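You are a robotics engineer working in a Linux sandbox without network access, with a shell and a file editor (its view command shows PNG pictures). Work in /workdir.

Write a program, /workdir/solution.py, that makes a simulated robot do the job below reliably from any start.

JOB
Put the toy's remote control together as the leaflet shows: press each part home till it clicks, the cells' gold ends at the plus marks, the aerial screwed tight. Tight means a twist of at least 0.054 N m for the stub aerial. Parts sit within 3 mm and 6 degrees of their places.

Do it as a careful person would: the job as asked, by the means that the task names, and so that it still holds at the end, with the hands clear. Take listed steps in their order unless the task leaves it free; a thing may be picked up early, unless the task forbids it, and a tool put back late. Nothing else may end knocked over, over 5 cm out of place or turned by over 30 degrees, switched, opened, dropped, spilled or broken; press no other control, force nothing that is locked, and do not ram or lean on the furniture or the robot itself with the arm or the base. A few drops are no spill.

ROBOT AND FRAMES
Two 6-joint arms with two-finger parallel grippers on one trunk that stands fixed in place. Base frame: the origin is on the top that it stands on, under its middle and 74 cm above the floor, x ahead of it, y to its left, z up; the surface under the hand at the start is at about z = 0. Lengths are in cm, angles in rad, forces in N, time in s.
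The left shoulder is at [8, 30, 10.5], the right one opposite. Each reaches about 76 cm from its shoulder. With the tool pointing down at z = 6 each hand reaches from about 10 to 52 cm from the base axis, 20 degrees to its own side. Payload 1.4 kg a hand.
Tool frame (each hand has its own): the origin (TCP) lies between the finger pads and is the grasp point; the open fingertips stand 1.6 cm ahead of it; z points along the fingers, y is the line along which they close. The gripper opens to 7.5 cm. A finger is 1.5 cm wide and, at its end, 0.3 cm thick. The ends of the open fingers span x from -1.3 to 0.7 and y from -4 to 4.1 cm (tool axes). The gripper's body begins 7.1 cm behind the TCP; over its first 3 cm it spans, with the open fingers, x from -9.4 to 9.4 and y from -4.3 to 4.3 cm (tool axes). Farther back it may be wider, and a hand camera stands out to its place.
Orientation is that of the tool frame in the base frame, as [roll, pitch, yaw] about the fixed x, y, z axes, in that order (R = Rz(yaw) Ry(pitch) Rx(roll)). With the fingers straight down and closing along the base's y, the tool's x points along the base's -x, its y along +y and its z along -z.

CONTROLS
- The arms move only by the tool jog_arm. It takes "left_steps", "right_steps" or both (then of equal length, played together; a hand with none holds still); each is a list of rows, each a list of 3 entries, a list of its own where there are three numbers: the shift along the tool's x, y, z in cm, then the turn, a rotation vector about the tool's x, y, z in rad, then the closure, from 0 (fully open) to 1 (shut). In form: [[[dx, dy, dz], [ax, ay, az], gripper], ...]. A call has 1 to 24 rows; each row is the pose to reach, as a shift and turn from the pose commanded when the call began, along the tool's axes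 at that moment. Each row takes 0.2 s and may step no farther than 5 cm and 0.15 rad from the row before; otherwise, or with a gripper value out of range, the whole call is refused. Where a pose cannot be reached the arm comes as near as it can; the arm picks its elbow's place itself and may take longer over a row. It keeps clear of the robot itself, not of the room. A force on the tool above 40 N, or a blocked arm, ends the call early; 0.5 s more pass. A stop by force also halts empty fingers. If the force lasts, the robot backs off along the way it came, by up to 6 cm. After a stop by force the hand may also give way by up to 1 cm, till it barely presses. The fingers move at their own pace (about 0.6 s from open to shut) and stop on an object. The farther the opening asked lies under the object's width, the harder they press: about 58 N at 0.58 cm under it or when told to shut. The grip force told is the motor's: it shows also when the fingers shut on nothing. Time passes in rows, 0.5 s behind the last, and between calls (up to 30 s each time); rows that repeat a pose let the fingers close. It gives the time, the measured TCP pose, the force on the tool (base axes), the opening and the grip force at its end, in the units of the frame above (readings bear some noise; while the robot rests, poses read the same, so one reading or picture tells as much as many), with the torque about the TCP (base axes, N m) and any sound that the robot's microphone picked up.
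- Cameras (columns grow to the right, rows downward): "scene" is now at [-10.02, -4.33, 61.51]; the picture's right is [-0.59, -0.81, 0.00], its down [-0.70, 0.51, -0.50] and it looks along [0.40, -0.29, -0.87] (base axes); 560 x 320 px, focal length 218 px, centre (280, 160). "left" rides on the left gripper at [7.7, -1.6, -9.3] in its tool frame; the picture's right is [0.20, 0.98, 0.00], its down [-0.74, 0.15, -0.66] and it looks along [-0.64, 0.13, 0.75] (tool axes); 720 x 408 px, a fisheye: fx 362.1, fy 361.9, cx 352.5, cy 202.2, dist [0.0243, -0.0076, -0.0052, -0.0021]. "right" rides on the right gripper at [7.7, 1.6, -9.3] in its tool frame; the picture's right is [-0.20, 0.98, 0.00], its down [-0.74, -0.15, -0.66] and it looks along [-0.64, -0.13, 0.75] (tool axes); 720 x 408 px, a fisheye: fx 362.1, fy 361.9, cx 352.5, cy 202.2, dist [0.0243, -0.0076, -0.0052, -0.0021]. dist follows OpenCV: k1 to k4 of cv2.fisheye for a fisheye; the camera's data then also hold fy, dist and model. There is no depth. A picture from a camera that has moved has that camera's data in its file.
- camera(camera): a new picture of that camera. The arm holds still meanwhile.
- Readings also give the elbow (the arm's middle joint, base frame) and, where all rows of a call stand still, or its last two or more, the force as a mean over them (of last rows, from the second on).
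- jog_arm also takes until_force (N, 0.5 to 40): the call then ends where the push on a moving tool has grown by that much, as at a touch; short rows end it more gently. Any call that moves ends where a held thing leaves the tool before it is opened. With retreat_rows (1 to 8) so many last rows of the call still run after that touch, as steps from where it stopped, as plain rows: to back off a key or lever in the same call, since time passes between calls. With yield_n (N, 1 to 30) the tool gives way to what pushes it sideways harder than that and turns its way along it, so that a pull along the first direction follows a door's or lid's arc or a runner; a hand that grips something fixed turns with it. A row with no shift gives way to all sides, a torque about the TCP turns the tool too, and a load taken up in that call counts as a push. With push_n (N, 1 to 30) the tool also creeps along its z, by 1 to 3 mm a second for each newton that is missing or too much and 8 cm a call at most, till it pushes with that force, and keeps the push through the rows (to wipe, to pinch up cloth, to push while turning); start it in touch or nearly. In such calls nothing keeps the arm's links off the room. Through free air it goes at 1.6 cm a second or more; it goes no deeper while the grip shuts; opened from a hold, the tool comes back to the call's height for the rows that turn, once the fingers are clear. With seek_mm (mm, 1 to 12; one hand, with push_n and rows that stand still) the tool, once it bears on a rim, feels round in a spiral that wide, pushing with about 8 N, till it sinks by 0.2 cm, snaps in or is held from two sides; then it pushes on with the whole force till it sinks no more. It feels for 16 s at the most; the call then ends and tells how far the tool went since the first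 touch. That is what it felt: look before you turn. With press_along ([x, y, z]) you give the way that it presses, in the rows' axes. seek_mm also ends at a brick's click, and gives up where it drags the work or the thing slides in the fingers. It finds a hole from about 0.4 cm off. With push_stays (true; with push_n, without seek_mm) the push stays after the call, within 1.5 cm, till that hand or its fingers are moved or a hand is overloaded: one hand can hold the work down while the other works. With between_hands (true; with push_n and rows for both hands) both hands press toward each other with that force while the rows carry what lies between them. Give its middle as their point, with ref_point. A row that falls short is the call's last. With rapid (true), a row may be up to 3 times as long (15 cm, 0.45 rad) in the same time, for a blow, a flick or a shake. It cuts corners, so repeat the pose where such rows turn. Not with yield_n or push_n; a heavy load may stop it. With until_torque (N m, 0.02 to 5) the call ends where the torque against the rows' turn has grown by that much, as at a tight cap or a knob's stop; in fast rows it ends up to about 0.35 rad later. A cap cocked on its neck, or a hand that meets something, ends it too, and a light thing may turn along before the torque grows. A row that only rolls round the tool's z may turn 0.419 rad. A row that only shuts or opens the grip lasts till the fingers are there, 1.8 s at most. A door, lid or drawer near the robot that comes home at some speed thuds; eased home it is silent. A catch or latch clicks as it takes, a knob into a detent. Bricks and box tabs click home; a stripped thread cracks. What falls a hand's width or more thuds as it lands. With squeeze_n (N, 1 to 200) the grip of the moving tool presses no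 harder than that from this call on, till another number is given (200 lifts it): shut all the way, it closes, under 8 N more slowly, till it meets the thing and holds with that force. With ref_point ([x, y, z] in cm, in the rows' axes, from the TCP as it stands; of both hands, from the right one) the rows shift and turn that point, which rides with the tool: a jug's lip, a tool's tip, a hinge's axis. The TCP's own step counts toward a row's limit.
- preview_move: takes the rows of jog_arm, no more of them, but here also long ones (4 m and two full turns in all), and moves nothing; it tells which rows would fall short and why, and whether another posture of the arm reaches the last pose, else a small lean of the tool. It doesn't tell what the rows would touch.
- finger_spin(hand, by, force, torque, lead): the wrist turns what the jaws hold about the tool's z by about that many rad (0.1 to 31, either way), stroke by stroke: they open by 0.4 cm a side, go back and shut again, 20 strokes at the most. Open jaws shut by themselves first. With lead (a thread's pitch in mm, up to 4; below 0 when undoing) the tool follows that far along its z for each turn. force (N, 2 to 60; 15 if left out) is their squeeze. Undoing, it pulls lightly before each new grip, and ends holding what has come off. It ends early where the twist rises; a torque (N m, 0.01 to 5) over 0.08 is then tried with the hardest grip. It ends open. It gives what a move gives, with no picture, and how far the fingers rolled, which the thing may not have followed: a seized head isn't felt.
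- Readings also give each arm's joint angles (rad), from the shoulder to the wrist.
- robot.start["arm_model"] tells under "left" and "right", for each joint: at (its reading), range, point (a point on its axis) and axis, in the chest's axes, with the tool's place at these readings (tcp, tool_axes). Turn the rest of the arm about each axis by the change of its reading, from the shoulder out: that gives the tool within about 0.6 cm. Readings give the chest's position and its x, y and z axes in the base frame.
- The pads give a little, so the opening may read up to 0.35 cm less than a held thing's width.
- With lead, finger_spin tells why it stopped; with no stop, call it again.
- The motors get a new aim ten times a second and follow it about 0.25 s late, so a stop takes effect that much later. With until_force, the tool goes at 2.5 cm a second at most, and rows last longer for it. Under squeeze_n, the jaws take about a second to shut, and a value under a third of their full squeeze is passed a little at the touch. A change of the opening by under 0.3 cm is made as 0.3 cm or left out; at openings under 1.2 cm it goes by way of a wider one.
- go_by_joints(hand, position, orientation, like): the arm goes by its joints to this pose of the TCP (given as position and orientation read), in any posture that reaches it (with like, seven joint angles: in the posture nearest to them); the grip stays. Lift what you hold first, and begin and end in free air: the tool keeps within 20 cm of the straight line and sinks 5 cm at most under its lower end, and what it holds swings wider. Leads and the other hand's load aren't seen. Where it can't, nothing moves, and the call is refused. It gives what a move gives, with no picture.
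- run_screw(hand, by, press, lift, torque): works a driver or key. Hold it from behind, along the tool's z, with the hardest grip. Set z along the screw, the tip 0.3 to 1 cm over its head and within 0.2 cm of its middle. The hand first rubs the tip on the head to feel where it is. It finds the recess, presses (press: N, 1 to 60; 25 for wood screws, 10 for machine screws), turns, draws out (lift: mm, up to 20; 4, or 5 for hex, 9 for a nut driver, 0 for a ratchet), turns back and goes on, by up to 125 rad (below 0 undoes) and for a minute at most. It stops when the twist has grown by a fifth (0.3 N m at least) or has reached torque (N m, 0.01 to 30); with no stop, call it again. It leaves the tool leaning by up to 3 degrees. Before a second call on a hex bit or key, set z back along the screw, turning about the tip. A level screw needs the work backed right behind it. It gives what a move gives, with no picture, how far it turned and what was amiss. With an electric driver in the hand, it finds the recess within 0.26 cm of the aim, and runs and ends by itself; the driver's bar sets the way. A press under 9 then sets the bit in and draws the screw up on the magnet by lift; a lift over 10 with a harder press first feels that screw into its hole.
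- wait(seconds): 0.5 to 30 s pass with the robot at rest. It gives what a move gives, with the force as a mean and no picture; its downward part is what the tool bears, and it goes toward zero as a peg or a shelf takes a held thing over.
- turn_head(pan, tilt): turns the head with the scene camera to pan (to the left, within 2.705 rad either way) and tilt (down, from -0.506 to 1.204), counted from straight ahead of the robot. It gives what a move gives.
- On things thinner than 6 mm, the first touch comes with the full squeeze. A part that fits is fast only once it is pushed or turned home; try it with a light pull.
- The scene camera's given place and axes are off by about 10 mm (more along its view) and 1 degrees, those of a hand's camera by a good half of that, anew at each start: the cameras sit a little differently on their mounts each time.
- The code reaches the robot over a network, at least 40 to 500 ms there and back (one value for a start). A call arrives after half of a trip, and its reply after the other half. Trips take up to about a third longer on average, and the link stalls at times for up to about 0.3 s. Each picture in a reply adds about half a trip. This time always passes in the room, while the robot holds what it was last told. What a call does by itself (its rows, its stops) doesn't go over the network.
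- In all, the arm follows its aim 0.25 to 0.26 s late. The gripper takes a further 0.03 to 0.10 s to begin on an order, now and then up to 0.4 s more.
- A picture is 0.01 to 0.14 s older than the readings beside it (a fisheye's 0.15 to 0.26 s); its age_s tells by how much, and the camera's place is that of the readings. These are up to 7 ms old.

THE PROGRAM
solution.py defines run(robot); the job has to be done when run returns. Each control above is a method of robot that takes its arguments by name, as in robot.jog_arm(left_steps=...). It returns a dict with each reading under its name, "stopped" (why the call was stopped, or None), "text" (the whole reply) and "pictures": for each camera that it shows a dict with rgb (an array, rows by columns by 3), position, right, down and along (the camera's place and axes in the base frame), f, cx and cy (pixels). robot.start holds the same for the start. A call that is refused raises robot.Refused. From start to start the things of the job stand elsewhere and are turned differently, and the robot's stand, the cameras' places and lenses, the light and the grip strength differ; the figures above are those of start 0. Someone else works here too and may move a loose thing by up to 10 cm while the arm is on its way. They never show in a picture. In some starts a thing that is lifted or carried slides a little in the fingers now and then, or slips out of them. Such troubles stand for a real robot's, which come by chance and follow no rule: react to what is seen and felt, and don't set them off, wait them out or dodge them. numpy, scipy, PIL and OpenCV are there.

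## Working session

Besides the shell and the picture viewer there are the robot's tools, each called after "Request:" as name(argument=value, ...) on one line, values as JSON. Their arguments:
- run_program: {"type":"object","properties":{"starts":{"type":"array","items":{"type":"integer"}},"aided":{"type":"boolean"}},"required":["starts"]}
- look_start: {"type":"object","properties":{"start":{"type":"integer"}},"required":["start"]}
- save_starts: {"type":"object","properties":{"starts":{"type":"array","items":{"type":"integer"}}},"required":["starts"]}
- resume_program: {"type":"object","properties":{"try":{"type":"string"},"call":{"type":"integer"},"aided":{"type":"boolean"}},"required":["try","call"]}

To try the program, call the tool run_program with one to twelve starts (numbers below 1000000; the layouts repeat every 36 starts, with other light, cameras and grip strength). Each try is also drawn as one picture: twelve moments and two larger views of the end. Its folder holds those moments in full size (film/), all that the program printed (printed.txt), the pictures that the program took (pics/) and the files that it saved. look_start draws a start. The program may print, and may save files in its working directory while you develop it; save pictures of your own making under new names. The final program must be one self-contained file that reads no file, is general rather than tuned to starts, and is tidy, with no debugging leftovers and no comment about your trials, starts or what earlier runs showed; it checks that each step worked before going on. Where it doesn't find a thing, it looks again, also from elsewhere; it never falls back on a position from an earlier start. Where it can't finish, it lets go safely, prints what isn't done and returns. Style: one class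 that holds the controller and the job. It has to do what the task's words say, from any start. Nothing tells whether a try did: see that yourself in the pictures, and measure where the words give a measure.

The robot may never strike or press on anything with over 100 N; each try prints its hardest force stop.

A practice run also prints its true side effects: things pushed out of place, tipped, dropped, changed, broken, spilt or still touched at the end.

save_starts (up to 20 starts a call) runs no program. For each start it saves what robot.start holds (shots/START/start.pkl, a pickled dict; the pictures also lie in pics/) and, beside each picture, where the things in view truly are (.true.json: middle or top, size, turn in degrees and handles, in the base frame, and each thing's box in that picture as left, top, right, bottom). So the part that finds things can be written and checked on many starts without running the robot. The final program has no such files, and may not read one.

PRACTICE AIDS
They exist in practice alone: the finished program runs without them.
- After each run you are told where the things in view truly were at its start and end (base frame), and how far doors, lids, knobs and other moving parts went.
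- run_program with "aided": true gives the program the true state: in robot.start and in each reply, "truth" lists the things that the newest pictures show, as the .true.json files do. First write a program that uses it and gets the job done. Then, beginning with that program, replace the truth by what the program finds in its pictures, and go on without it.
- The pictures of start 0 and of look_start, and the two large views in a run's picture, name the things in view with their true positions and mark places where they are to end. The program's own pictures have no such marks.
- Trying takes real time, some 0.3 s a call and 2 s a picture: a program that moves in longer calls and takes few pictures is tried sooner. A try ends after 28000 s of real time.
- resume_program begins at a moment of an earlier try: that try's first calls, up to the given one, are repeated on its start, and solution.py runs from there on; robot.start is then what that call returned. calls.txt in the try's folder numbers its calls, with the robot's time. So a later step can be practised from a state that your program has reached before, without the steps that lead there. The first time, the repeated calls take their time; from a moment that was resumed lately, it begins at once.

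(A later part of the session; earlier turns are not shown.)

```bash
cd /workdir && cat src/c_vision.py
```

```text
# ---------------------------------------------------------------- finding parts in pictures

def pixel_grid(lens, step=1):
    return np.dstack(np.meshgrid(np.arange(0, lens.size[0], step), np.arange(0, lens.size[1], step)))


def table_colour(picture):
    """The colour of the table top before the robot, which serves as the white balance."""
    lens = lens_of(picture)
    ground = on_plane(lens, camera_of(picture), pixel_grid(lens, 3))
    rgb = picture["rgb"][::3, ::3].astype(float) + 4
    near = (abs(ground[..., 0] - 25) < 18) & (abs(ground[..., 1]) < 38)
    rgb = rgb[near & (rgb[..., 1] > 1.15 * rgb[..., 0]) & (rgb[..., 1] > 45)]
    hues = np.log(rgb[:, [0, 2]] / rgb[:, 1:2])
    typical = np.median(hues, 0)
    for radius in (0.1, 0.06, 0.04):
        alike = np.linalg.norm(hues - typical, axis=1) < radius
        typical = np.median(hues[alike], 0) if alike.any() else typical
    return np.exp([typical[0], 0, typical[1]]) * np.percentile(rgb[:, 1], 60)


def develop(picture, white, camera):
    """A picture with each pixel's odds of showing each of the colours."""
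    ratio = ((picture["rgb"] + 4.0) / white).astype(np.float32)
    logs = np.log(cv2.GaussianBlur(ratio, (0, 0), 0.6))
    light, red, blue = logs.mean(2), logs[..., 0] - logs[..., 1], logs[..., 2] - logs[..., 1]
    odds = np.zeros((GOLD + 1,) + light.shape, np.float32)
    for tag, l, r, b, spread in TONES:
        misfit = ((light - l) / 0.3) ** 2 + ((red - r) ** 2 + (blue - b) ** 2) / spread ** 2
        odds[tag] = np.maximum(odds[tag], (1 + misfit / 6) ** -4)
    odds /= odds.sum(0) + 0.002
    return Rec(lens=lens_of(picture), camera=camera, odds=odds, image=np.sqrt(ratio), light=light,
               hidden=np.zeros(light.shape, bool))


def paint(shot, solids, T, grow=2):
    """The pixels that the solids cover; T places them in the camera's frame."""
    mask = np.zeros(shot.light.shape, np.uint8)
    for s in solids:
        points = carry(T, np.vstack([s.low, s.high, (s.low + s.high) / 2]))
        points = points[points[:, 2] > 0.5]
        if len(points) > 2:
            cv2.fillConvexPoly(mask, cv2.convexHull(project(shot.lens, points).round().astype(np.int32)), 1)
    return cv2.dilate(mask, np.ones((2 * grow + 1,) * 2, np.uint8)) > 0


def look_up(shot, pixels):
    """Rows and columns of the pixels, and whether anything can be seen there."""
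    columns, rows = np.moveaxis(np.clip(pixels.round(), 0, shot.lens.size - 1).astype(int), -1, 0)
    return rows, columns, in_frame(shot.lens, pixels, 0) & ~shot.hidden[rows, columns]


def probes_of(solids, T, count, others=()):
    """Points on what shows of a body and on a rim around it, with their tags (-1: rim) and weights."""
    corners = carry(T, np.vstack([np.vstack([s.low, s.high]) for s in solids]))
    ahead = unit(corners.mean(0))
    across = unit(np.cross(EY, ahead))
    axes = np.array([across, np.cross(ahead, across), ahead])
    seen = corners @ axes.T
    seen = np.clip(seen[:, :2] / np.maximum(seen[:, 2:], 1.0), -0.8, 0.8)
    step = np.sqrt(ConvexHull(seen).volume / count)
    grid = np.dstack(np.meshgrid(*[np.arange(a - 3 * step, b + 3 * step, step) for a, b in zip(seen.min(0), seen.max(0))]))
    rays = unit(np.dstack([grid, np.ones(grid.shape[:2])]).reshape(-1, 3) @ axes)
    depth, tags, _, bodies = cast([(solids, T)], rays)
    inside = (bodies == 0).reshape(grid.shape[:2])
    gap, nearest = distance_transform_edt(~inside, return_indices=True)
    depth = depth.reshape(inside.shape)[tuple(nearest)].ravel()
    keep = (gap.ravel() < 2.3) & (cast(others, rays)[0] > depth)
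    keep |= not keep.any()
    tags = np.where(bodies == 0, tags, -1)[keep]
    weights = 1 / np.sqrt(np.bincount(tags + 1)[tags + 1] + 3)
    return Rec(points=carry(inverse(T), rays[keep] * depth[keep, None]), tags=tags, weights=weights / weights.sum())


def likeness(shot, probes, colours, poses, doubt=0.3):
    """How well the picture's colours agree with a body at each of the poses, from -1 to 1."""
    points = probes.points @ poses[:, :3, :3].transpose(0, 2, 1) + poses[:, None, :3, 3]
    rows, columns, shown = look_up(shot, project(shot.lens, points))
    own = sum(shot.odds[colour, rows, columns] for colour in colours)
    agree = np.where(probes.tags < 0, 1 - own, shot.odds[probes.tags, rows, columns])
    weights = probes.weights * shown
    return ((2 * agree - 1) * weights).sum(1) / ((1 - doubt) * weights.sum(1) + doubt)


def search(shot, solids, colours, T, shifts, turns=(0.0,), count=200):
    """The best of the poses that the shifts (camera's axes) and the turns about its own z make of T."""
    found = []
    for turn in turns:
        turned = T @ flat(0, 0, 0, turn)
        poses = np.repeat(turned[None], len(shifts), 0)
        poses[:, :3, 3] += shifts
        scores = likeness(shot, probes_of(solids, turned, count), colours, poses)
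        found.append((scores.max(), poses[scores.argmax()]))
    return max(found, key=lambda entry: entry[0])


def lattice(axes, reach, steps):
    """Shifts along the axes (columns), in so many steps to each side up to each reach."""
    ticks = [np.arange(-n, n + 1) * r / max(n, 1) for r, n in zip(reach, steps)]
    return np.stack(np.meshgrid(*ticks), -1).reshape(-1, 3) @ axes.T


def visible_edges(shot, solids, T, others, spacing):
    """The body's edge points that show, with their pixels, normals and the tags on either side."""
    points, directions = edge_points(solids, inverse(T)[:3, 3], spacing)
    seen = carry(T, points)
    pixels = project(shot.lens, seen)
    normals = unit(project(shot.lens, seen + 0.01 * directions @ T[:3, :3].T) - pixels)[:, ::-1] * (1, -1)
    keep = in_frame(shot.lens, pixels, 3) & look_up(shot, pixels)[2]
    points, seen, pixels, normals = points[keep], seen[keep], pixels[keep], normals[keep]
    rays = [unit(seen)] + [rays_of(shot.lens, pixels + side * normals) for side in (-0.7, 0.7)]
    depth, tags, faces, bodies = [np.reshape(a, (3, len(points)) + a.shape[1:])
                                  for a in cast([(solids, T)] + list(others), np.vstack(rays))]
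    depth = np.minimum(depth, 1e3)
    grazed = abs((faces[0] * rays[0]).sum(1)) < 0.2
    keep = depth[0] > np.linalg.norm(seen, axis=1) - np.where(grazed, 0.2, 0.03)
    keep &= (tags[1] != tags[2]) | ((faces[1] * faces[2]).sum(1) < 0.9) | (abs(depth[1] - depth[2]) > 0.3)
    keep &= (bodies[1:] == 0).any(0)
    return Rec(points=points[keep], pixels=pixels[keep], normals=normals[keep], tags=tags[1:, keep],
               own=bodies[1:, keep] == 0)


def match(shot, edges, span):
    """How far along its normal each edge lies in the picture, and how sure that is."""
    steps = np.arange(-span - 1.5, span + 1.51, 0.25)
    line = edges.pixels[:, None] + steps[:, None] * edges.normals[:, None]
    along = (edges.normals[:, ::-1] * (1, -1))[:, None]
    profile = sum(sample(shot.image, line + k * along) for k in (-1, 0, 1)) / 3
    slope = np.linalg.norm(profile[:, 4:] - profile[:, :-4], axis=2)
    slope = cv2.GaussianBlur(slope, (7, 1), 1.5, sigmaY=0.01)[:, 3:-3]
    steps, line = steps[6:-6], line[:, 6:-6]
    odds = []
    for side in (-1.6, 1.6):
        rows, columns, _ = look_up(shot, line + side * edges.normals[:, None])
        odds.append([shot.odds[tags[:, None], rows, columns] for tags in edges.tags])
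    differ = edges.tags[0] != edges.tags[1]
    gains = [np.where(differ[:, None], odds[k][k] - odds[1 - k][k], 0.4 * odds[k][k]) for k in (0, 1)]
    colour = np.clip(np.maximum(*gains) + 0.3 * np.minimum(*gains), 0, 1)
    middle = slope[:, 1:-1]
    peak = (middle > slope[:, :-2]) & (middle >= slope[:, 2:]) & (middle > 0.015)
    sure = np.minimum(middle / 0.06, 1) * (0.15 + 0.85 * colour) * peak
    best = (sure * np.sqrt(middle) * np.exp(-(steps / span) ** 2)).argmax(1)
    index = np.arange(len(best))
    before, at, after = slope[index, best], slope[index, best + 1], slope[index, best + 2]
    shift = steps[best] + 0.125 * (before - after) / np.minimum(before - 2 * at + after, -1e-9)
    return np.where(sure[index, best] > 0, shift, 0), sure[index, best]


def belief(T, sigmas, axes=None):
    """A pose with its information matrix; the sigmas are along the axes (columns), else along its own."""
    turn = np.kron(np.eye(2), np.eye(3) if axes is None else axes.T @ T[:3, :3])
    return Rec(pose=T, information=turn.T @ np.diag(1 / np.square(sigmas)) @ turn)


def edge_equations(lens, T, edges, targets):
    """The edges' distances from their targets and how these change as T is nudged."""
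    seen = carry(T, edges.points)
    pixels = project(lens, seen)
    slopes = np.stack([((project(lens, seen + 1e-3 * axis) - pixels) * edges.normals).sum(1) * 1e3
                       for axis in T[:3, :3].T], 1)
    return ((pixels - targets) * edges.normals).sum(1), np.c_[slopes, np.cross(edges.points, slopes)]


def fit(views, T, prior, spans=(6, 4, 2.5, 1.5)):
    """Fits a body's pose in the camera's frame to its edges; each view is a shot, the solids and what else is there."""
    for span in spans:
        matches = []
        for shot, solids, others in views:
            edges = visible_edges(shot, solids, T, others, np.linalg.norm(T[:3, 3]) * 2.5 / shot.lens.focal[0])
            if len(edges.points) >= 8:
                shift, sure = match(shot, edges, span)
                matches.append((shot.lens, edges, edges.pixels + shift[:, None] * edges.normals, sure))
        if not matches:
            return Rec(pose=T, information=np.zeros((6, 6)), quality=0.0, count=0)
        sure = np.concatenate([m[3] for m in matches])
        for _ in range(4):
            misses, slopes = map(np.concatenate, zip(*[edge_equations(m[0], T, m[1], m[2]) for m in matches]))
            weights = sure / (1 + (misses / (span / 3)) ** 2)
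            weights *= min(1.0, 60 / (weights.sum() + 1e-9)) / 0.4 ** 2
            information = slopes.T @ (slopes * weights[:, None])
            pull = slopes.T @ (weights * misses) + prior.information @ offset(prior.pose, T)
            T = nudge(T, -np.linalg.solve(information + prior.information, pull))
    contrast = np.concatenate([m[1].tags[0] != m[1].tags[1] for m in matches])
    found = (abs(misses) < 1.0) & (sure > 0.25)
    return Rec(pose=T, information=information, quality=found[contrast].sum() / (contrast.sum() + 5), count=found.sum())


def blobs(shot, colours, least):
    """The pixels of each patch of these colours."""
    mask = ((sum(shot.odds[colour] for colour in colours) > 0.5) & ~shot.hidden).astype(np.uint8)
    joined = cv2.morphologyEx(mask, cv2.MORPH_CLOSE, np.ones((3, 3), np.uint8))
    count, labels, stats, _ = cv2.connectedComponentsWithStats(joined)
    return [np.argwhere(labels == k)[:, ::-1] for k in range(1, count) if stats[k, cv2.CC_STAT_AREA] >= least]


# ---------------------------------------------------------------- the room

GROUND = np.dstack(np.meshgrid(np.arange(-40, 125), np.arange(-115, 100), [0], indexing="ij")).astype(float)


def box_solid(T, low, high):
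    return moved(T, [block(*np.add(low, high)[:2] / 2, *np.subtract(high, low)[:2], low[2], high[2], DARK)])[0]


def ground_view(shot):
    """For each cell of the ground: 1 where the picture shows bare table, -1 where something else, 0 where nothing."""
    points = carry(inverse(shot.camera), GROUND)
    rows, columns, shown = look_up(shot, project(shot.lens, points))
    return (2 * shot.odds[TABLE, rows, columns] - 1) * (shown & (points[..., 2] > 1))


def table_frame(bare):
    """The middle of the table top, with x pointing away from the robot, and its half sizes."""
    mask = cv2.morphologyEx((bare > 0.2).astype(np.uint8), cv2.MORPH_OPEN, np.ones((4, 4), np.uint8))
    _, labels, stats, _ = cv2.connectedComponentsWithStats(mask)
    areas = stats[:, cv2.CC_STAT_AREA]
    cells = GROUND[(mask > 0) & (areas[labels] > 60)][:, :2]
    middle, size, angle = cv2.minAreaRect(cells.astype(np.float32))
    yaw = wrap(np.radians(angle) + PI / 2 * (size[0] > size[1]), PI)
    return flat(*middle, 0, yaw), np.sort(size) / 2 + 0.5


def leaflet_frame(bare, ahead):
    """The middle of the leaflet's foot, with x pointing to its back: a straight edge 42 cm long with bare table around it."""
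    offsets = np.dstack(np.meshgrid(np.arange(-28, 29), np.arange(-28, 29), [0], indexing="ij"))
    found = []
    for yaw in ahead + np.arange(-0.8, 0.8, 0.02):
        x, y, _ = np.moveaxis(offsets @ rotation(yaw * EZ), -1, 0)
        inside = np.clip(np.minimum(x, 21 - abs(y)), -1, 1)
        pattern = -inside * (abs(x) < 4) * (abs(y) < 25) - 0.2 * (x >= 4) * (x < 12) * (abs(y) < 18)
        scores = cv2.filter2D(bare, -1, pattern, borderType=cv2.BORDER_CONSTANT)
        found.append((scores.max(), flat(*GROUND.reshape(-1, 3)[scores.argmax()], yaw)))
    return max(found, key=lambda entry: entry[0])[1]
```

```bash
cd /workdir && cat src/d_arm.py src/e_motion.py
```

```text
# ---------------------------------------------------------------- the arms

HANDS = ("left", "right")
JOINTS = [0, 1, 3, 4, 5, 6]
AXES = np.array([EZ, EY, EY, EY, -EX, -EZ])
STIFFNESS = np.array([8000, 8000, 8000, 1000, 1000, 1000])  # N cm per rad


def turns_about(axis, angles):
    cross = np.cross(np.eye(3), axis)
    angles = np.asarray(angles, float)[..., None, None]
    return np.eye(3) + np.sin(angles) * cross + (1 - np.cos(angles)) * cross @ cross


def link_motions(points, axes, changes):
    """How each link moves when the joints turn by the changes; any leading axes are kept."""
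    motions, total = [], np.eye(4)
    for point, axis, angles in zip(points, axes, np.moveaxis(changes, -1, 0)):
        step = np.zeros(np.shape(angles) + (4, 4))
        step[..., :3, :3] = turns_about(axis, angles)
        step[..., :3, 3] = point - step[..., :3, :3] @ point
        step[..., 3, 3] = 1
        total = total @ step
        motions.append(total)
    return np.stack(motions, -3)


def arm_of(model, chest):
    """An arm's geometry, taken at the posture in which it points ahead with the tool straight down."""
    at = np.array(model["at"])[JOINTS]
    ranges = np.array(model["range"])[JOINTS]
    home = np.array([0, at[1], at[2], PI - at[1] - at[2], PI / 2, 0])
    points = np.array(model["point"])[JOINTS] + chest
    motions = link_motions(points, unit(np.array(model["axis"])[JOINTS]), home - at)
    points = np.array([carry(motion, point) for motion, point in zip(motions, points)])
    tool = pose(carry(motions[5], np.array(model["tcp"]) + chest), DOWN)
    points[:, 1] = tool[1, 3] = points[0, 1]
    points[4] = points[5] = points[5, 0], points[0, 1], points[4, 2]
    shoulder, elbow, wrist, centre = points[1:5]
    corner = elbow + 6 * rotation(-1.33 * EY) @ unit(wrist - elbow)
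    balls = [(0, shoulder - 3 * EZ, 5.5), (1, elbow, 5.0), (3, wrist, 4.2), (3, centre + 5 * EX, 4.0), (4, centre, 4.0)]
    balls += [(1, shoulder + share * (elbow - shoulder), 4.0) for share in (0.2, 0.4, 0.6, 0.8)]
    balls += [(2, corner + share * (wrist - corner), 4.2) for share in (0, 0.2, 0.4, 0.6, 0.8)]
    links, centres, radii = map(np.array, zip(*balls))
    return Rec(home=home, points=points, tool=tool, low=ranges[:, 0], high=ranges[:, 1],
               links=links, centres=centres, radii=radii, bias=np.zeros(6))


def forward(arm, joints):
    return link_motions(arm.points, AXES, joints - arm.home)[..., 5, :, :] @ arm.tool


def backward(arm, tools):
    """The joint angles that give the tool poses, elbow up; NaN where they are too far."""
    base, shoulder, elbow, wrist, centre = arm.points[:5]
    spot = tools[..., :3, :3] @ carry(inverse(arm.tool), centre) + tools[..., :3, 3] - base
    yaw = np.arctan2(spot[..., 1], spot[..., 0])
    M = turns_about(EZ, -yaw) @ tools[..., :3, :3] @ DOWN
    pitch = np.arctan2(M[..., 0, 2], M[..., 2, 2])
    lean, roll = np.arcsin(np.clip(M[..., 1, 2], -1, 1)), -np.arctan2(M[..., 1, 0], M[..., 1, 1])
    upper, fore, last, start = [v[2] + 1j * v[0] for v in (elbow - shoulder, wrist - elbow, centre - wrist, shoulder - base)]
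    goal = spot[..., 2] + 1j * np.hypot(spot[..., 0], spot[..., 1]) - start - last * np.exp(1j * pitch)
    cosine = (abs(goal) ** 2 - abs(upper) ** 2 - abs(fore) ** 2) / (2 * abs(upper * fore))
    bend = np.where(abs(cosine) <= 1, np.arccos(np.clip(cosine, -1, 1)), np.nan) - np.angle(fore / upper)
    with np.errstate(invalid="ignore"):
        swing = np.angle(goal / (upper + fore * np.exp(1j * bend)))
    return arm.home + np.stack([yaw, swing, bend, wrap(pitch - swing - bend), lean, roll], -1)


def leeway(arm, joints):
    """How far true joint angles stay inside the joints' ranges."""
    read = joints - arm.bias
    return np.nan_to_num(np.minimum(read - arm.low, arm.high - read).min(-1), nan=-1.0)


def jacobian(arm, joints, point):
    """Shift of a point that rides with the tool and turn of the tool, in the base's axes, for each joint."""
    motions = link_motions(arm.points, AXES, joints - arm.home)
    axes = np.einsum("kij,kj->ki", motions[:, :3, :3], AXES)
    pivots = np.einsum("kij,kj->ki", motions[:, :3, :3], arm.points) + motions[:, :3, 3]
    return np.c_[np.cross(axes, point - pivots), axes].T


def tool_of(reading, hand):
    return pose(reading[hand + "_position"], Rotation.from_euler("xyz", reading[hand + "_orientation"]).as_matrix())


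def hand_balls(hand, opening):
    """Balls (centre and radius, in the tool's frame) around the gripper and its camera, and along the fingers."""
    side = 1 if hand == "right" else -1
    body = [(-4.4, 0, -13, 3.8), (7.9, 1.6 * side, -9.6, 2.0), (4.6, side, -11, 1.5), (1.5, 0.5 * side, -11.5, 1.8)]
    body += [(x, y, -9, 2.6) for x in (-7, -4.2, -1.4) for y in (-2.4, 2.4)]
    fingers = []
    for y in (1, -1):
        body += [(x, y * (opening / 2 + 1.3), -5.8, 1.6) for x in (-5.6, -3.2, -0.6)]
        for z, radius in ((1.45, 0.15), (1.0, 0.2), (0.4, 0.25), (-0.3, 0.3), (-1.2, 0.4), (-2.3, 0.6), (-3.7, 0.9)):
            far = -0.4 - 0.9 * (TIP - z)
            fingers += [(x, y * (opening / 2 + radius), z, radius) for x in np.linspace(far + radius, 0.72 - radius, 4)]
    return np.array(body), np.array(fingers)


def arm_balls(arm, joints):
    motions = link_motions(arm.points, AXES, joints - arm.home)
    links = motions[..., arm.links, :, :]
    return (links[..., :3, :3] @ arm.centres[..., None])[..., 0] + links[..., :3, 3], motions[..., 5, :, :] @ arm.tool


def carry_all(poses, points):
    return points @ np.swapaxes(poses[..., :3, :3], -1, -2) + poses[..., None, :3, 3]


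def box_gaps(boxes, points):
    """The distance of each point from the nearest of the boxes (pose, low corner, high corner)."""
    gaps = np.full(points.shape[:-1], np.inf)
    for T, low, high in boxes:
        beyond = abs(carry(inverse(T), points) - np.add(high, low) / 2) - np.subtract(high, low) / 2
        gaps = np.minimum(gaps, np.linalg.norm(np.maximum(beyond, 0), axis=-1) + np.minimum(beyond.max(-1), 0))
    return gaps


def ball_gaps(centres, radii, others, other_radii):
    return (np.linalg.norm(centres[..., :, None, :] - others[..., None, :, :], axis=-1)
            - radii[:, None] - other_radii).min((-1, -2))


def glide(start, goal, count):
    """Poses on the straight way between two poses, the first one left out."""
    turn = rotvec(goal[:3, :3] @ start[:3, :3].T)
    return np.array([pose(start[:3, 3] + share * (goal[:3, 3] - start[:3, 3]), rotation(share * turn) @ start[:3, :3])
                     for share in np.arange(1, count + 1) / count])


def paced(poses, stride):
    """Rows along a dense path that keep within a row's limits and begin and end gently."""
    steps = np.array([offset(a, b) for a, b in zip(poses, poses[1:])])
    effort = np.maximum(np.linalg.norm(steps[:, :3], axis=1) / stride, np.linalg.norm(steps[:, 3:], axis=1) / 0.13)
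    total = np.r_[0, np.cumsum(effort + 1e-9)]
    count = int(np.ceil(total[-1] + min(total[-1], 1.5)))
    pace = np.minimum(1, (np.minimum(np.arange(count), np.arange(count)[::-1]) + 1) / 2.5)
    rows = []
    for along in np.cumsum(pace) / pace.sum() * total[-1]:
        k = min(np.searchsorted(total, along) - 1, len(steps) - 1)
        rows.append(nudge(poses[k], steps[k] * (along - total[k]) / (total[k + 1] - total[k])))
    return rows


def solve_biases(arms, sightings):
    """Fits the arms' joint offsets to the sightings of parts that lie flat; gives their covariance."""
    groups = sorted({s.group for s in sightings})
    size = 12 + 3 * len(groups)
    lying = {}
    for _ in range(3):
        H = np.diag(np.r_[np.full(12, 0.035 ** -2), np.full(size - 12, 1e-3)])
        pull = np.r_[np.concatenate([arms[h].bias for h in HANDS]) * 0.035 ** -2, np.zeros(size - 12)]
        for s in reversed(sightings):
            joints = s.joints + arms[s.hand].bias
            seen = forward(arms[s.hand], joints) @ s.in_tool
            rest = lying.setdefault(s.group, flat(*seen[:2, 3], s.height, yaw_of(seen)))
            miss = offset(rest, seen)
            J = np.zeros((6, size))
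            first = 6 * HANDS.index(s.hand)
            J[:, first:first + 6] = np.kron(np.eye(2), rest[:3, :3].T) @ jacobian(arms[s.hand], joints, seen[:3, 3])
            J[[0, 1, 5], 12 + 3 * groups.index(s.group) + np.arange(3)] = -1
            weight = s.information / (1 + miss @ s.information @ miss / 30)
            H += J.T @ weight @ J
            pull += J.T @ weight @ miss
        step = -np.linalg.solve(H, pull)
        for k, hand in enumerate(HANDS):
            arms[hand].bias = arms[hand].bias + step[6 * k:6 * k + 6]
        for group, (x, y, yaw) in zip(groups, step[12:].reshape(-1, 3)):
            lying[group] = lying[group] @ flat(x, y, 0, yaw)
    return np.linalg.inv(H)[:12, :12]


# ---------------------------------------------------------------- the controller and the job

class Assembler:
    """Drives the two arms and does the job. A step that goes wrong raises RuntimeError."""

    def __init__(self, robot):
        self.robot = robot
        self.reading = robot.start
        self.random = np.random.default_rng(1)
        self.arms = {}
        for hand in HANDS:
            arm = self.arms[hand] = arm_of(robot.start["arm_model"][hand], np.array(robot.start["chest position"]))
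            arm.hand, arm.closure, arm.held = hand, 0.0, None
            arm.spread, arm.caution = np.eye(6) * 0.035 ** 2, 3.0
        self.things = [new_thing(name) for name in LARGE + SMALL]
        self.case, self.rest = self.things[:2]
        self.sightings, self.groups, self.clicks, self.plus = [], 0, 0, np.zeros(2)
        self.stand = [(flat(-2, 0), (-5, -5, 0), (5, 5, 2.5)), (flat(-2, 0), (-5, -2.5, 0), (2.5, 2.5, 70))]
        self.stand += [(flat(*arm.points[0, :2]), (-4, -10.5, 0), (4, 10.5, 2)) for arm in self.arms.values()]
        self.room = []

    # ------------------------------------------------------------ where the arms are

    def other(self, arm):
        return self.arms[HANDS[1 - HANDS.index(arm.hand)]]

    def joints(self, arm):
        """The true joint angles as far as they are known: the readings and the fitted offsets."""
        return backward(arm, tool_of(self.reading, arm.hand)) + arm.bias

    def tool(self, arm):
        return forward(arm, self.joints(arm))

    def opening(self, arm):
        return self.reading[arm.hand + "_opening"]

    def remote(self):
        """The case and what has been fitted to it."""
        return [self.case] + [t for t in self.things if t.seated is not None]

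    def boxes(self, skip=()):
        """Boxes around the things that lie about; till the aerial is found, it may stand anywhere."""
        boxes = [(t.pose, t.kind.low, t.kind.high) for t in self.things
                 if t.pose is not None and t.holder is None and not any(t is s for s in skip)]
        unknown = any(t.name == "aerial" and t.pose is None for t in self.things)
        return boxes + [(flat(0, 0), (-99, -99, -9), (99, 99, 7))] * unknown

    def balls(self, arm, joints, opening=None):
        """Centres and radii of balls around the links and the gripper's body."""
        body, _ = hand_balls(arm.hand, self.opening(arm) if opening is None else opening)
        links, tools = arm_balls(arm, joints)
        return np.concatenate([links, carry_all(tools, body[:, :3])], -2), np.r_[arm.radii, body[:, 3]]

    def clearance(self, arm, joints, opening=None, skip=(), load=True, partner=True):
        """Two gaps for each posture: of the whole arm from the room, and of the fingers and load from the parts."""
        opening = self.opening(arm) if opening is None else opening
        joints = np.where(np.isnan(joints), arm.home, joints)
        centres, radii = self.balls(arm, joints, opening)
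        tips = hand_balls(arm.hand, opening)[1]
        if load and arm.held is not None:
            part = arm.held.kind
            grid = lattice(np.eye(3), (part.high - part.low) / 2, (4, 1, 1)) + (part.high + part.low) / 2
            tips = np.vstack([tips, np.c_[carry(arm.held.in_tool, grid), np.zeros(len(grid))]])
        ends = carry_all(forward(arm, joints), tips[:, :3])
        boxes = self.boxes(skip)
        moving, sizes = np.concatenate([centres[:, 1:], ends], 1), np.r_[radii[1:], tips[:, 3]]
        links = len(arm.radii)
        hand, upper = slice(links - 1, None), np.flatnonzero(arm.links < 2)
        gaps = [(box_gaps(self.room, moving) - sizes).min(1) - arm.caution,
                (box_gaps(self.stand, moving) - sizes).min(1),
                (np.minimum(box_gaps(boxes, centres[:, 1:]), centres[:, 1:, 2]) - radii[1:]).min(1),
                ball_gaps(moving[:, hand], sizes[hand], centres[:, upper], radii[upper]) - 0.4,
                (centres[:, 4, :2] - arm.points[0, :2]) @ (1, 1j) * np.exp(-1j * joints[:, 0]) - 6]
        other = self.other(arm)
        others, other_radii = self.balls(other, self.joints(other))
        if partner:
            other_tips = hand_balls(other.hand, self.opening(other))[1][::3]
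            others = np.vstack([others, carry(self.tool(other), other_tips[:, :3])])
            gaps.append(ball_gaps(moving, sizes, others, np.r_[other_radii, other_tips[:, 3]]) - 1 - other.caution)
        else:
            gaps.append(ball_gaps(moving, sizes, others[:1], other_radii[:1]) - 2)
        near = (np.minimum(box_gaps(boxes, ends), ends[..., 2] + (len(skip) > 0) * 9) - tips[:, 3]).min(1)
        return np.real(gaps).min(0), near - arm.caution

    # ------------------------------------------------------------ moving

    def call(self, control, **arguments):
        try:
            reply = getattr(self.robot, control)(**arguments)
        except self.robot.Refused as refusal:
            raise RuntimeError(f"{control} was refused: {refusal}") from None
        if "left_position" in reply:
            self.reading = reply
            self.clicks += "snap" in reply["text"] or "click" in reply["text"]
        return reply

    def jog(self, arm, rows, **options):
        """Plays rows of twists along the tool's axes."""
        steps = [[[float(v) for v in row[:3]], [float(v) for v in row[3:]], float(arm.closure)] for row in rows]
        reply = self.call("jog_arm", **{arm.hand + "_steps": steps}, **options)
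        if arm.held is not None and arm.closure == 1 and (self.opening(arm) < 0.6 or "left the tool" in str(reply["stopped"])):
            raise RuntimeError(f"the {arm.held.name} has slipped out")
        return reply

    def play(self, arm, path, stride=3.5, **options):
        """Follows a dense path of true joint angles that begins where the arm is."""
        poses = forward(arm, path - arm.bias)
        start, rows = poses[0], paced(poses, stride)
        while rows:
            reply = self.jog(arm, [offset(start, row) for row in rows[:24]], **options)
            if reply["stopped"] or "out of reach" in reply["text"]:
                return False
            start, rows = rows[:24][-1], rows[24:]
        return True

    def move(self, arm, goal, stride=2.0, within=0.25, **options):
        """Moves the tool straight to a pose and corrects what the readings show it has missed."""
        for _ in range(4):
            miss = offset(self.tool(arm), goal)
            count = int(max(np.linalg.norm(miss[:3]), 20 * np.linalg.norm(miss[3:]))) + 1
            path = backward(arm, glide(self.tool(arm), goal, count))
            if leeway(arm, path).min() < -0.01:
                raise RuntimeError("a pose is out of reach")
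            if not self.play(arm, np.vstack([self.joints(arm), path]), stride, **options):
                return False
            miss = offset(self.tool(arm), goal)
            if np.linalg.norm(miss[:3]) < within and np.linalg.norm(miss[3:]) < 0.03:
                break
        return True

    def rise(self, arm, height):
        """Lifts the tool by up to that much, as far as the arm reaches."""
        for _ in range(2):
            start = self.tool(arm)
            lifts = glide(start, shifted(start, height * EZ), 12)
            count = int(np.cumprod(leeway(arm, backward(arm, lifts)) > 0).sum())
            if not count or self.move(arm, lifts[count - 1], within=0.6):
                return

    def route(self, arm, goal, margin):
        """A joint path to the goal that keeps clear, found among random postures around the direct way."""
        start = self.joints(arm)
        needs = [min(gaps.min() - 0.3, most) for gaps, most in zip(self.clearance(arm, np.array([start, goal])), margin)]

        def free(postures):
            room, near = self.clearance(arm, postures)
            return (room >= needs[0]) & (near >= needs[1])

        def between(a, b):
            return np.linspace(a, b, int(np.max(abs(b - a) * (25, 25, 20, 12, 12, 8))) + 3)

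        if free(between(start, goal)).all():
            return between(start, goal)
        shares = np.clip(self.random.uniform(-0.3, 1.3, (400, 1)), 0, 1)
        scatter = self.random.normal(size=(400, 6)) * self.random.uniform(0.1, 1, (400, 1)) * (0.4, 0.5, 0.5, 0.4, 0.2, 0.6)
        nodes = start + shares * (goal - start) + scatter
        nodes = nodes[(leeway(arm, nodes) > 0.04) & (nodes[:, 2] > 0.7)]
        nodes = np.vstack([start, goal, nodes[free(nodes)][:70]])
        costs = np.linalg.norm((nodes[:, None] - nodes) * (1, 1, 1, 0.6, 0.6, 0.3), axis=2) + 0.1
        checked = {}
        for _ in range(400):
            before = dijkstra(costs, indices=1, return_predecessors=True)[1]
            if before[0] < 0:
                break
            legs = [(0, before[0])]
            while legs[-1][1] != 1:
                legs.append((legs[-1][1], before[legs[-1][1]]))
            for a, b in legs:
                if (a, b) not in checked:
                    checked[a, b] = free(between(nodes[a], nodes[b])).all()
                if not checked[a, b]:
                    costs[a, b] = costs[b, a] = 0
                    break
            else:
                return np.vstack([between(nodes[a], nodes[b]) for a, b in legs])
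        return None

    def go(self, arm, goal):
        """Takes the arm through free air to true joint angles."""
        for _ in range(3):
            path = self.route(arm, goal, (3.0, 2.5))
            path = self.route(arm, goal, (1.2, 1.0)) if path is None else path
            if path is not None and self.play(arm, path):
                return
            self.rise(arm, 2)
        raise RuntimeError(f"the {arm.hand} arm finds no way")

    def make_room(self, arm, postures):
        """Folds the other arm away if it stands near any of these postures."""
        other = self.other(arm)
        centres, radii = self.balls(arm, np.asarray(postures))
        centres, radii = centres.reshape(-1, 3), np.tile(radii, len(centres))
        if other.held is not None or ball_gaps(*self.balls(other, self.joints(other)), centres, radii) > 8:
            return
        parks = np.array([(yaw, swing, bend, 1.0, PI / 2, 0) for yaw in np.arange(-1.4, 1.5, 0.2)
                          for swing, bend in ((-0.7, 2.1), (-0.3, 1.7), (0.0, 1.6))])
        room, near = self.clearance(other, parks)
        gaps = np.minimum(ball_gaps(*self.balls(other, parks), centres, radii), 16)
        self.go(other, parks[np.argmax(gaps + 6 * np.minimum(room, 3) + 6 * np.minimum(near, 3) - 2 * abs(parks[:, 0]))])

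    def travel(self, arm, goal):
        joints = backward(arm, goal)
        if leeway(arm, joints) < 0:
            raise RuntimeError("a pose is out of reach")
        self.make_room(arm, np.linspace(self.joints(arm), joints, 4))
        self.go(arm, joints)

    def set_opening(self, arm, opening):
        arm.closure = float(np.clip(1 - opening / 7.5, 0, 1))
        return self.jog(arm, [np.zeros(6)])

    def grip(self, arm, force):
        arm.closure = 1.0
        self.jog(arm, [np.zeros(6)], squeeze_n=force)
        return self.jog(arm, [np.zeros(6)] * 2)
```

```bash
cd /workdir && cat src/f_look.py src/g_plan.py
```

```text
    # ------------------------------------------------------------ looking with the hands

    def calibrate_camera(self, arm, picture):
        """Finds where the camera sits on its hand from the outline of the open fingers."""
        arm.white = table_colour(picture)
        given = inverse(camera_of(picture)) @ tool_of(self.reading, arm.hand)
        shot = develop(picture, arm.white, None)
        shot.hidden[335:] = True
        fingers = finger_solids(self.opening(arm))
        _, guess = search(shot, fingers, [DARK], given, lattice(np.eye(3), (1.2, 1.2, 1.6), (6, 6, 4)), count=600)
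        result = fit([(shot, fingers, [])], guess, belief(given, [0.5, 0.5, 0.6] + [0.012] * 3), (10, 7, 5, 3, 2, 1.5))
        arm.mount = inverse(result.pose)
        return result.quality > 0.55

    def snap(self, arm, floor=None):
        """A new picture; floor is the height of the thing in view, if the fingers have just felt it."""
        picture = self.call("camera", camera=arm.hand)["pictures"][arm.hand]
        shot = develop(picture, arm.white, self.tool(arm) @ arm.mount)
        shot.arm, shot.joints, shot.floor = arm, self.joints(arm) - arm.bias, floor
        shot.fingers = finger_solids(self.opening(arm)), inverse(arm.mount)
        shot.hidden = paint(shot, *shot.fingers)
        shot.hidden[392:] = True
        shot.hidden[345:, :290] = shot.hidden[345:, 420:] = True
        return shot

    def solids(self, thing):
        """A thing's solids; the case's include what sits fast in it."""
        if thing is not self.case:
            return thing.kind.solids
        return sum([moved(t.seated, t.kind.solids) for t in self.things if t.fast], thing.kind.solids)

    def masked(self, shot, thing):
        """The shot without what may hide a thing: its neighbours, parts loose in the case and the part in the fingers."""
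        view = inverse(shot.camera)
        hidden = shot.hidden.copy()
        for t in self.things:
            if t is thing or t.pose is None or t.fast or t is self.rest or t is self.case:
                continue
            if t is shot.arm.held:
                hidden |= paint(shot, t.kind.solids, inverse(shot.arm.mount) @ t.in_tool, 1)
            elif t.holder is None and t.seen and t.kind is not thing.kind:
                hidden |= paint(shot, t.kind.solids, view @ t.pose, 1 if t.seated is None else 9)
        return Rec(**dict(vars(shot), hidden=hidden))

    def support(self, thing, spot):
        """The height at which a thing lies at a spot; on the rest it is raised, and a cell may be perched there."""
        gap = np.inf
        if self.rest.pose is not None and thing.name not in LARGE:
            gap = box_gaps([(self.rest.pose, (-8, -6.2, -9), (8, 6.2, 9))], np.array([(*spot, 0)]))[0]
        raised = gap < (1.5 if thing.name == "cell" else 0)
        height = thing.kind.stand + raised * (1.5 if thing.name == "board" else REST_TOP)
        return Rec(height=height, raised=raised, perched=raised and thing.name == "cell")

    def lying_belief(self, shot, thing, T):
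        """A thing lies flat, as far as the arm's own pose is known."""
        world = shot.camera @ T
        support = self.support(thing, world[:2, 3])
        level = flat(*world[:2, 3], support.height if shot.floor is None else shot.floor, yaw_of(world))
        J = np.kron(np.eye(2), level[:3, :3].T) @ jacobian(shot.arm, shot.joints + shot.arm.bias, world[:3, 3])
        own = [3, 3, 0.15, 0.01, 0.01, 0.5] if not support.perched else [3, 3, 0.3, 0.01, 0.15, 0.5]
        if shot.floor is not None:
            J[2], own[2] = 0, 0.02
        spread = J @ shot.arm.spread @ J.T + np.diag(np.square(own))
        return Rec(pose=inverse(shot.camera) @ level, information=np.linalg.inv(spread), rise=np.sqrt(spread[2, 2]))

    def rate(self, shot, thing, T, prior, spans=(6, 4, 2.5, 1.5), others=()):
        """Fits a thing's edges, beginning at T in the camera's frame, and rates the fit by edges and colours."""
        solids = self.solids(thing)
        result = fit([(shot, solids, others)], T, prior, spans)
        probes = probes_of(solids, result.pose, 2000, others)
        result.score = likeness(shot, probes, thing.kind.colours, result.pose[None], 0.05)[0]
        result.merit = result.score + result.quality if result.count > 15 else 0.0
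        return result

    def examine(self, shot, thing, guess, reach, turn):
        """The best fit of a thing that lies within reach and turn of a guessed pose."""
        solids, colours, period = self.solids(thing), thing.kind.colours, thing.kind.period
        view = inverse(shot.camera)
        T = view @ guess
        results = [self.rate(shot, thing, T, self.lying_belief(shot, thing, T))] if turn < 1 else []
        if results and results[0].quality > 0.72 and results[0].score > 0.5:
            return results[0]
        axes = np.c_[view[:3, :2], unit(T[:3, 3]) / abs(view[:3, 2] @ unit(T[:3, 3]))]
        rise = self.lying_belief(shot, thing, T).rise
        size = (thing.kind.high - thing.kind.low)[:2].max()
        step = 0.09 if size > 10 else 0.26
        count = int(min(turn, period / 2) / step)
        _, T = search(shot, solids, colours, T, lattice(axes, (reach, reach, 0), (6, 6, 0)), np.arange(-count, count + 1) * step)
        for flip in (0, PI) if count * step > 2 and size > 4 else (0,):
            shifts = lattice(axes, (reach / 5, reach / 5, 1.5 * rise), (4, 4, 2 if rise > 0.3 else 0))
            _, fine = search(shot, solids, colours, T @ flat(0, 0, 0, flip), shifts,
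                             np.array([0, -1, 1]) * step / 3 if period else (0,), 500)
            results.append(self.rate(shot, thing, fine, self.lying_belief(shot, thing, fine)))
        return max(results, key=lambda result: result.merit)

    def locate(self, shot, thing, reach=1.5, turn=0.2, anywhere=False):
        """Finds a thing near where it was last seen, else anywhere in the picture, and notes its pose."""
        def good(result):
            world = shot.camera @ result.pose
            taken = any(t is not thing and t.name == thing.name and t.pose is not None and t.holder is None
                        and np.linalg.norm(t.pose[:2, 3] - world[:2, 3]) < 1.5 for t in self.things)
            return result.quality > 0.45 and result.score > 0.25 and result.merit > 0.9 and not taken

        view = self.masked(shot, thing)
        results = [] if thing.pose is None else [self.examine(view, thing, thing.pose, reach, turn if thing.seen else PI)]
        results = [result for result in results if good(result)]
        if anywhere and not any(result.merit > 1.2 for result in results):
            reach = 0.6 + (thing.kind.high - thing.kind.low).max() / 4
            others = [self.examine(view, thing, guess, reach, PI) for guess in self.patches(view, thing)[:3]]
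            least = max([result.merit + 0.15 for result in results], default=1.05)
            results += [result for result in others if good(result) and result.merit > least]
        if not results:
            return None
        best = max(results, key=lambda r: r.merit)
        self.note(shot, thing, best)
        return best

    def blocked(self, shot, boxes):
        """The pixels that show the robot or one of the boxes."""
        view = inverse(shot.camera)
        mask = paint(shot, [box_solid(*box) for box in boxes + self.stand], view, 0)
        for arm in self.arms.values():
            centres, radii = self.balls(arm, self.joints(arm))
            own = arm is getattr(shot, "arm", None)
            for centre, radius in list(zip(carry(view, centres), radii))[:len(arm.radii) - 3 if own else None]:
                if centre[2] > radius:
                    size = radius * shot.lens.focal[0] / (centre[2] if shot.lens.dist is None else np.linalg.norm(centre))
                    mask |= np.linalg.norm(pixel_grid(shot.lens) - project(shot.lens, centre), axis=2) < 0.85 * size
        return mask

    def patches(self, shot, thing):
        """Poses at the patches of a thing's colours and about its size, the likeliest first."""
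        extent = thing.kind.high - thing.kind.low
        hidden = shot.hidden | self.blocked(shot, self.room[:2])
        if thing is not self.case and self.case.pose is not None and self.case.holder is None:
            hidden |= paint(shot, self.solids(self.case), inverse(shot.camera) @ self.case.pose, 3)
        found = []
        for pixels in blobs(Rec(odds=shot.odds, hidden=hidden), thing.kind.colours, 40):
            middle = thing.kind.stand + thing.kind.low[2] + 0.45 * extent[2]
            spot = on_plane(shot.lens, shot.camera, pixels.mean(0), middle)
            spot = on_plane(shot.lens, shot.camera, pixels.mean(0), middle + self.support(thing, spot[:2]).height - thing.kind.stand)
            distance = np.linalg.norm(spot - shot.camera[:3, 3])
            share = len(pixels) * (distance / shot.lens.focal[0]) ** 2 / (extent[0] * extent[1])
            away = 0 if thing.pose is None else np.linalg.norm(spot[:2] - thing.pose[:2, 3])
            if 0.25 < share < 3.5 and distance < 55 and away < 22 and box_gaps(self.room, spot[None] * (1, 1, 0) - 2 * EZ)[0] > 0:
                found.append((abs(np.log(share)) + away / 8, flat(*spot[:2], self.support(thing, spot[:2]).height)))
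        return [guess for _, guess in sorted(found, key=lambda entry: entry[0])]

    def note(self, shot, thing, result):
        """Takes a sighting into the things' poses and into the arm's calibration."""
        arm = shot.arm
        seen = shot.camera @ result.pose
        J = jacobian(arm, shot.joints + arm.bias, seen[:3, 3])
        doubt = np.sqrt(np.trace((J @ arm.spread @ J.T)[:2, :2]))
        if thing.group is None or np.linalg.norm(seen[:2, 3] - thing.pose[:2, 3]) > 0.8 + 2 * doubt:
            self.groups += 1
            thing.group = self.groups
        support = self.support(thing, seen[:2, 3])
        if result.quality > 0.55 and not support.perched and shot.floor is None:
            noise = np.linalg.inv(result.information + 1e-3 * np.eye(6)) * 4 + np.diag([0.1 ** 2] * 3 + [0.006 ** 2] * 3)
            self.sightings = self.sightings[:24] + self.sightings[24:][-50:] + [Rec(
                hand=arm.hand, joints=shot.joints, in_tool=arm.mount @ result.pose, height=support.height,
                group=thing.group, information=np.linalg.inv(noise))]
            spread = solve_biases(self.arms, self.sightings)
            for k, hand in enumerate(HANDS):
                self.arms[hand].spread = spread[6 * k:6 * k + 6, 6 * k:6 * k + 6]
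            shot.camera = forward(arm, shot.joints + arm.bias) @ arm.mount
        self.put(thing, shot.camera @ result.pose)
        thing.seen = True
        if thing is self.case:
            self.read_marks(shot, result.pose)

    def read_marks(self, shot, T):
        """Adds up, for each cell's bay, how much redder its end towards the aerial is than the other."""
        spots = np.array([[(x + way, CELL_ROW, 0.27) for way in (1, -1)] for x in (2.81, -2.81)])
        rows, columns, shown = look_up(shot, project(shot.lens, carry(T, spots[:, :, None] + lattice(np.eye(3), (0.2, 0.2, 0), (1, 1, 0)))))
        self.plus += (shot.odds[RED, rows, columns] * shown).mean(2) @ (1, -1)

    def put(self, thing, T):
        thing.pose = T
        if thing is self.case:
            for part in self.things:
                if part.seated is not None:
                    part.pose = T @ part.seated

    def viewpoints(self, arm, point, distance, headings, leans):
        """Tool poses from which the camera has the point just beyond the fingertips."""
        sight = arm.mount[:3, :3] @ unit((0, -0.22, 1))
        bearing = np.arctan2(*(point - arm.points[0])[1::-1])
        poses = []
        for heading, lean in zip(headings, leans):
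            turn = rotation(bearing * EZ) @ rotation((lean[0], -lean[1], 0)) @ rotation(heading * EZ) @ DOWN
            poses.append(pose(point - turn @ (sight * distance + arm.mount[:3, 3]), turn))
        return np.array(poses)

    def vantage(self, arm, point, distance=20, heading=0.0, lean=(0.0, 0.1)):
        """The clear pose for a look at the point that is nearest to the one asked, or None."""
        options = np.array([(h, side, ahead) for h in np.arange(-1.8, 1.9, 0.45) for side in (0, -0.3, 0.3)
                            for ahead in (-0.3, -0.1, 0.1, 0.3, 0.5, 0.75)])
        poses = self.viewpoints(arm, point, distance, options[:, 0], options[:, 1:])
        joints = backward(arm, poses)
        room, near = self.clearance(arm, joints, partner=self.other(arm).held is not None)
        costs = 0.4 * abs(options[:, 0] - heading) + abs(options[:, 1:] - lean).sum(1) + 0.3 * np.maximum(3 - room, 0)
        costs[(leeway(arm, joints) < 0.05) | (room < 1.5) | (near < 1.5)] = np.inf
        return poses[costs.argmin()] if np.isfinite(costs.min()) else None

    def measure_held(self, shot, loose=False):
        """Fits the pose of the part in the fingers, which is near its anchor unless it has slid."""
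        arm = shot.arm
        part, view = arm.held, inverse(arm.mount)
        axes = view[:3, :3]
        T = view @ part.in_tool
        if not loose:
            pitch = 0.03 if part.kind.high[0] > 2 else 0.008
            prior = belief(view @ part.anchor, [0.15, 0.06, 0.02, 0.008, pitch, 0.012], axes)
            case = [(self.solids(self.case), inverse(shot.camera) @ self.case.pose)] if part is not self.case else []
            return self.rate(shot, part, T, prior, (4, 2.5, 1.5), case)
        along = 1.0 if part.kind.high[0] > 2 else 0.1
        _, guess = search(shot, self.solids(part), part.kind.colours, T, lattice(axes, (along, 0.1, 0.9), (int(8 * along), 1, 6)))
        return self.rate(shot, part, guess, belief(T, [along / 2, 0.08, 0.5, 0.02, 0.2, 0.02], axes), (8, 6, 4, 2.5, 1.5))

    # ------------------------------------------------------------ planning

    def awkwardness(self, arm, tools, opening, skip, lift=4.5):
        """What it costs to come straight down to each tool pose; infinite where that can't be done."""
        stack = np.stack([shifted(tools, height * EZ) for height in (0, lift / 3, lift)])
        joints = backward(arm, stack)
        slack = leeway(arm, joints).min(0)
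        costs = np.where(slack > 0.03, 4 * np.maximum(0.2 - slack, 0), np.inf)
        able = np.isfinite(costs)
        if able.any():
            room, near = [gaps.reshape(3, -1).min(0) for gaps in self.clearance(
                arm, joints[:, able].reshape(-1, 6), opening, skip, load=False, partner=False)]
            costs[able] += np.where((room > 0.7) & (near > 0.08),
                                    0.4 * np.maximum(3 - room, 0) + 2 * np.maximum(0.6 - near, 0), np.inf)
        return costs

    def pick_options(self, thing):
        """For each arm and hold: the cost of taking a thing where it lies, the opening and the tool's pose on it."""
        holds = GRASPS[thing.name]
        wide, narrow = np.minimum(holds[0].width + np.array([holds[0].spare, 0.75]), 7.5)
        skip = [thing, self.rest] if self.support(thing, thing.pose[:2, 3]).raised else [thing]
        costs, openings, approaches = [], [], []
        for opening, slant, extra in ((wide, 0, 0), (narrow, 0, 0.4), (narrow, 0.7, 2), (narrow, -0.7, 2)):
            tools = np.array([slanted(hold, slant, opening) for hold in holds])
            costs.append([self.awkwardness(arm, thing.pose @ tools, opening, skip, thing.kind.lift) + extra
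                          for arm in self.arms.values()])
            openings.append(opening)
            approaches.append(tools)
        best = np.argmin(costs, 0)
        return Rec(costs=np.min(costs, 0) + [hold.cost for hold in holds], openings=np.array(openings)[best],
                   approaches=np.array(approaches)[best, np.arange(len(holds))])

    def place_costs(self, thing, goals, skip=(), suits=None):
        """For each goal, arm and hold: the cost of setting a thing there; suits rates the tool poses for an arm."""
        holds = GRASPS[thing.name]
        tools = (np.asarray(goals)[:, None] @ np.array([hold.tool for hold in holds])).reshape(-1, 4, 4)
        costs = []
        for arm in self.arms.values():
            extra = suits(arm, tools) if suits else np.zeros(len(tools))
            able = np.isfinite(extra)
            extra[able] += self.awkwardness(arm, tools[able], holds[0].width + 0.6, [thing, *skip])
            costs.append(extra.reshape(len(goals), -1))
        return np.stack(costs, 1)

    def plan(self, thing, picks, places):
        """The cheapest way to take a thing straight to one of the goals that the costs of places are for."""
        totals = picks.costs + places
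        goal, arm, hold = np.unravel_index(totals.argmin(), totals.shape)
        return Rec(arm=self.arms[HANDS[arm]], hold=GRASPS[thing.name][hold], goal=goal, cost=totals.min(),
                   opening=picks.openings[arm, hold], approach=picks.approaches[arm, hold])

    def free_spots(self, thing, near=(24, 0), margin=2.5):
        """Spots on the bare table, the best first, each as the poses in which the thing has room there."""
        grid = lattice(np.eye(3), (14, 44, 0), (7, 22, 0)) + (26, 0, 0)
        poses = np.array([[flat(x, y, thing.kind.stand, yaw) for yaw in ROUND] for x, y, _ in grid])
        body = lattice(np.eye(3), (thing.kind.high - thing.kind.low) / 2, (4, 1, 0)) + (thing.kind.high + thing.kind.low) / 2
        points = carry_all(poses, body) * (1, 1, 0)
        boxes = [(T, (*low[:2], -9), (*high[:2], 9)) for T, low, high in self.boxes([thing]) + self.room + self.stand]
        gaps = box_gaps(boxes, points).min(-1)
        costs = np.linalg.norm(grid[:, :2] - near, axis=1) + 2 * np.maximum(margin + 3 - gaps.max(1), 0)
        return [poses[k][gaps[k] > margin] for k in np.argsort(costs) if gaps[k].max() > margin]

    def relay(self, thing, picks, onward):
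        """The best plan for setting a thing down where a hand can take it on; onward are the costs from there."""
        plans, tried = [], []
        for poses in self.free_spots(thing):
            if len(tried) == 14 or plans and plans[0].cost < 0.4 * len(tried) + 2 + picks.costs.min():
                break
            if all(np.linalg.norm(poses[0][:2, 3] - spot) > 5 for spot in tried):
                tried.append(poses[0][:2, 3])
                there = self.place_costs(thing, poses)
                further = (there + onward + [hold.cost for hold in GRASPS[thing.name]]).min((1, 2))
                plan = self.plan(thing, picks, there + np.minimum(further, 20)[:, None, None])
                plan.spot = poses[plan.goal]
                plans = sorted(plans + [plan], key=lambda p: p.cost)
        if not plans or not np.isfinite(plans[0].cost):
            raise RuntimeError(f"no hand can take the {thing.name}")
        return plans[0]

    def fetch(self, thing, goals, skip=(), suits=None, extra=0.0):
        """Takes a thing so that it can be brought to one of the goals, by way of the table if need be."""
        places = self.place_costs(thing, goals, skip, suits) + np.reshape(extra, (-1, 1, 1))
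        if not np.isfinite(places.min()):
            raise RuntimeError(f"no hand reaches the place for the {thing.name}")
        for patience in (2.5, 5, 50, 50):
            picks = self.pick_options(thing)
            plan = self.plan(thing, picks, places)
            self.trace("plan", (thing.name, plan.arm.hand, plan.cost, places.min()))
            if plan.cost < places.min() + patience:
                self.pick(thing, plan)
                return plan
            plan = self.relay(thing, picks, places.min(0))
            self.trace("relay", (plan.arm.hand, plan.cost, plan.spot[:2, 3]))
            self.pick(thing, plan)
            self.set_down(plan.arm, plan.spot)
            self.find(thing)
        raise RuntimeError(f"the {thing.name} can't be taken to its place")
```

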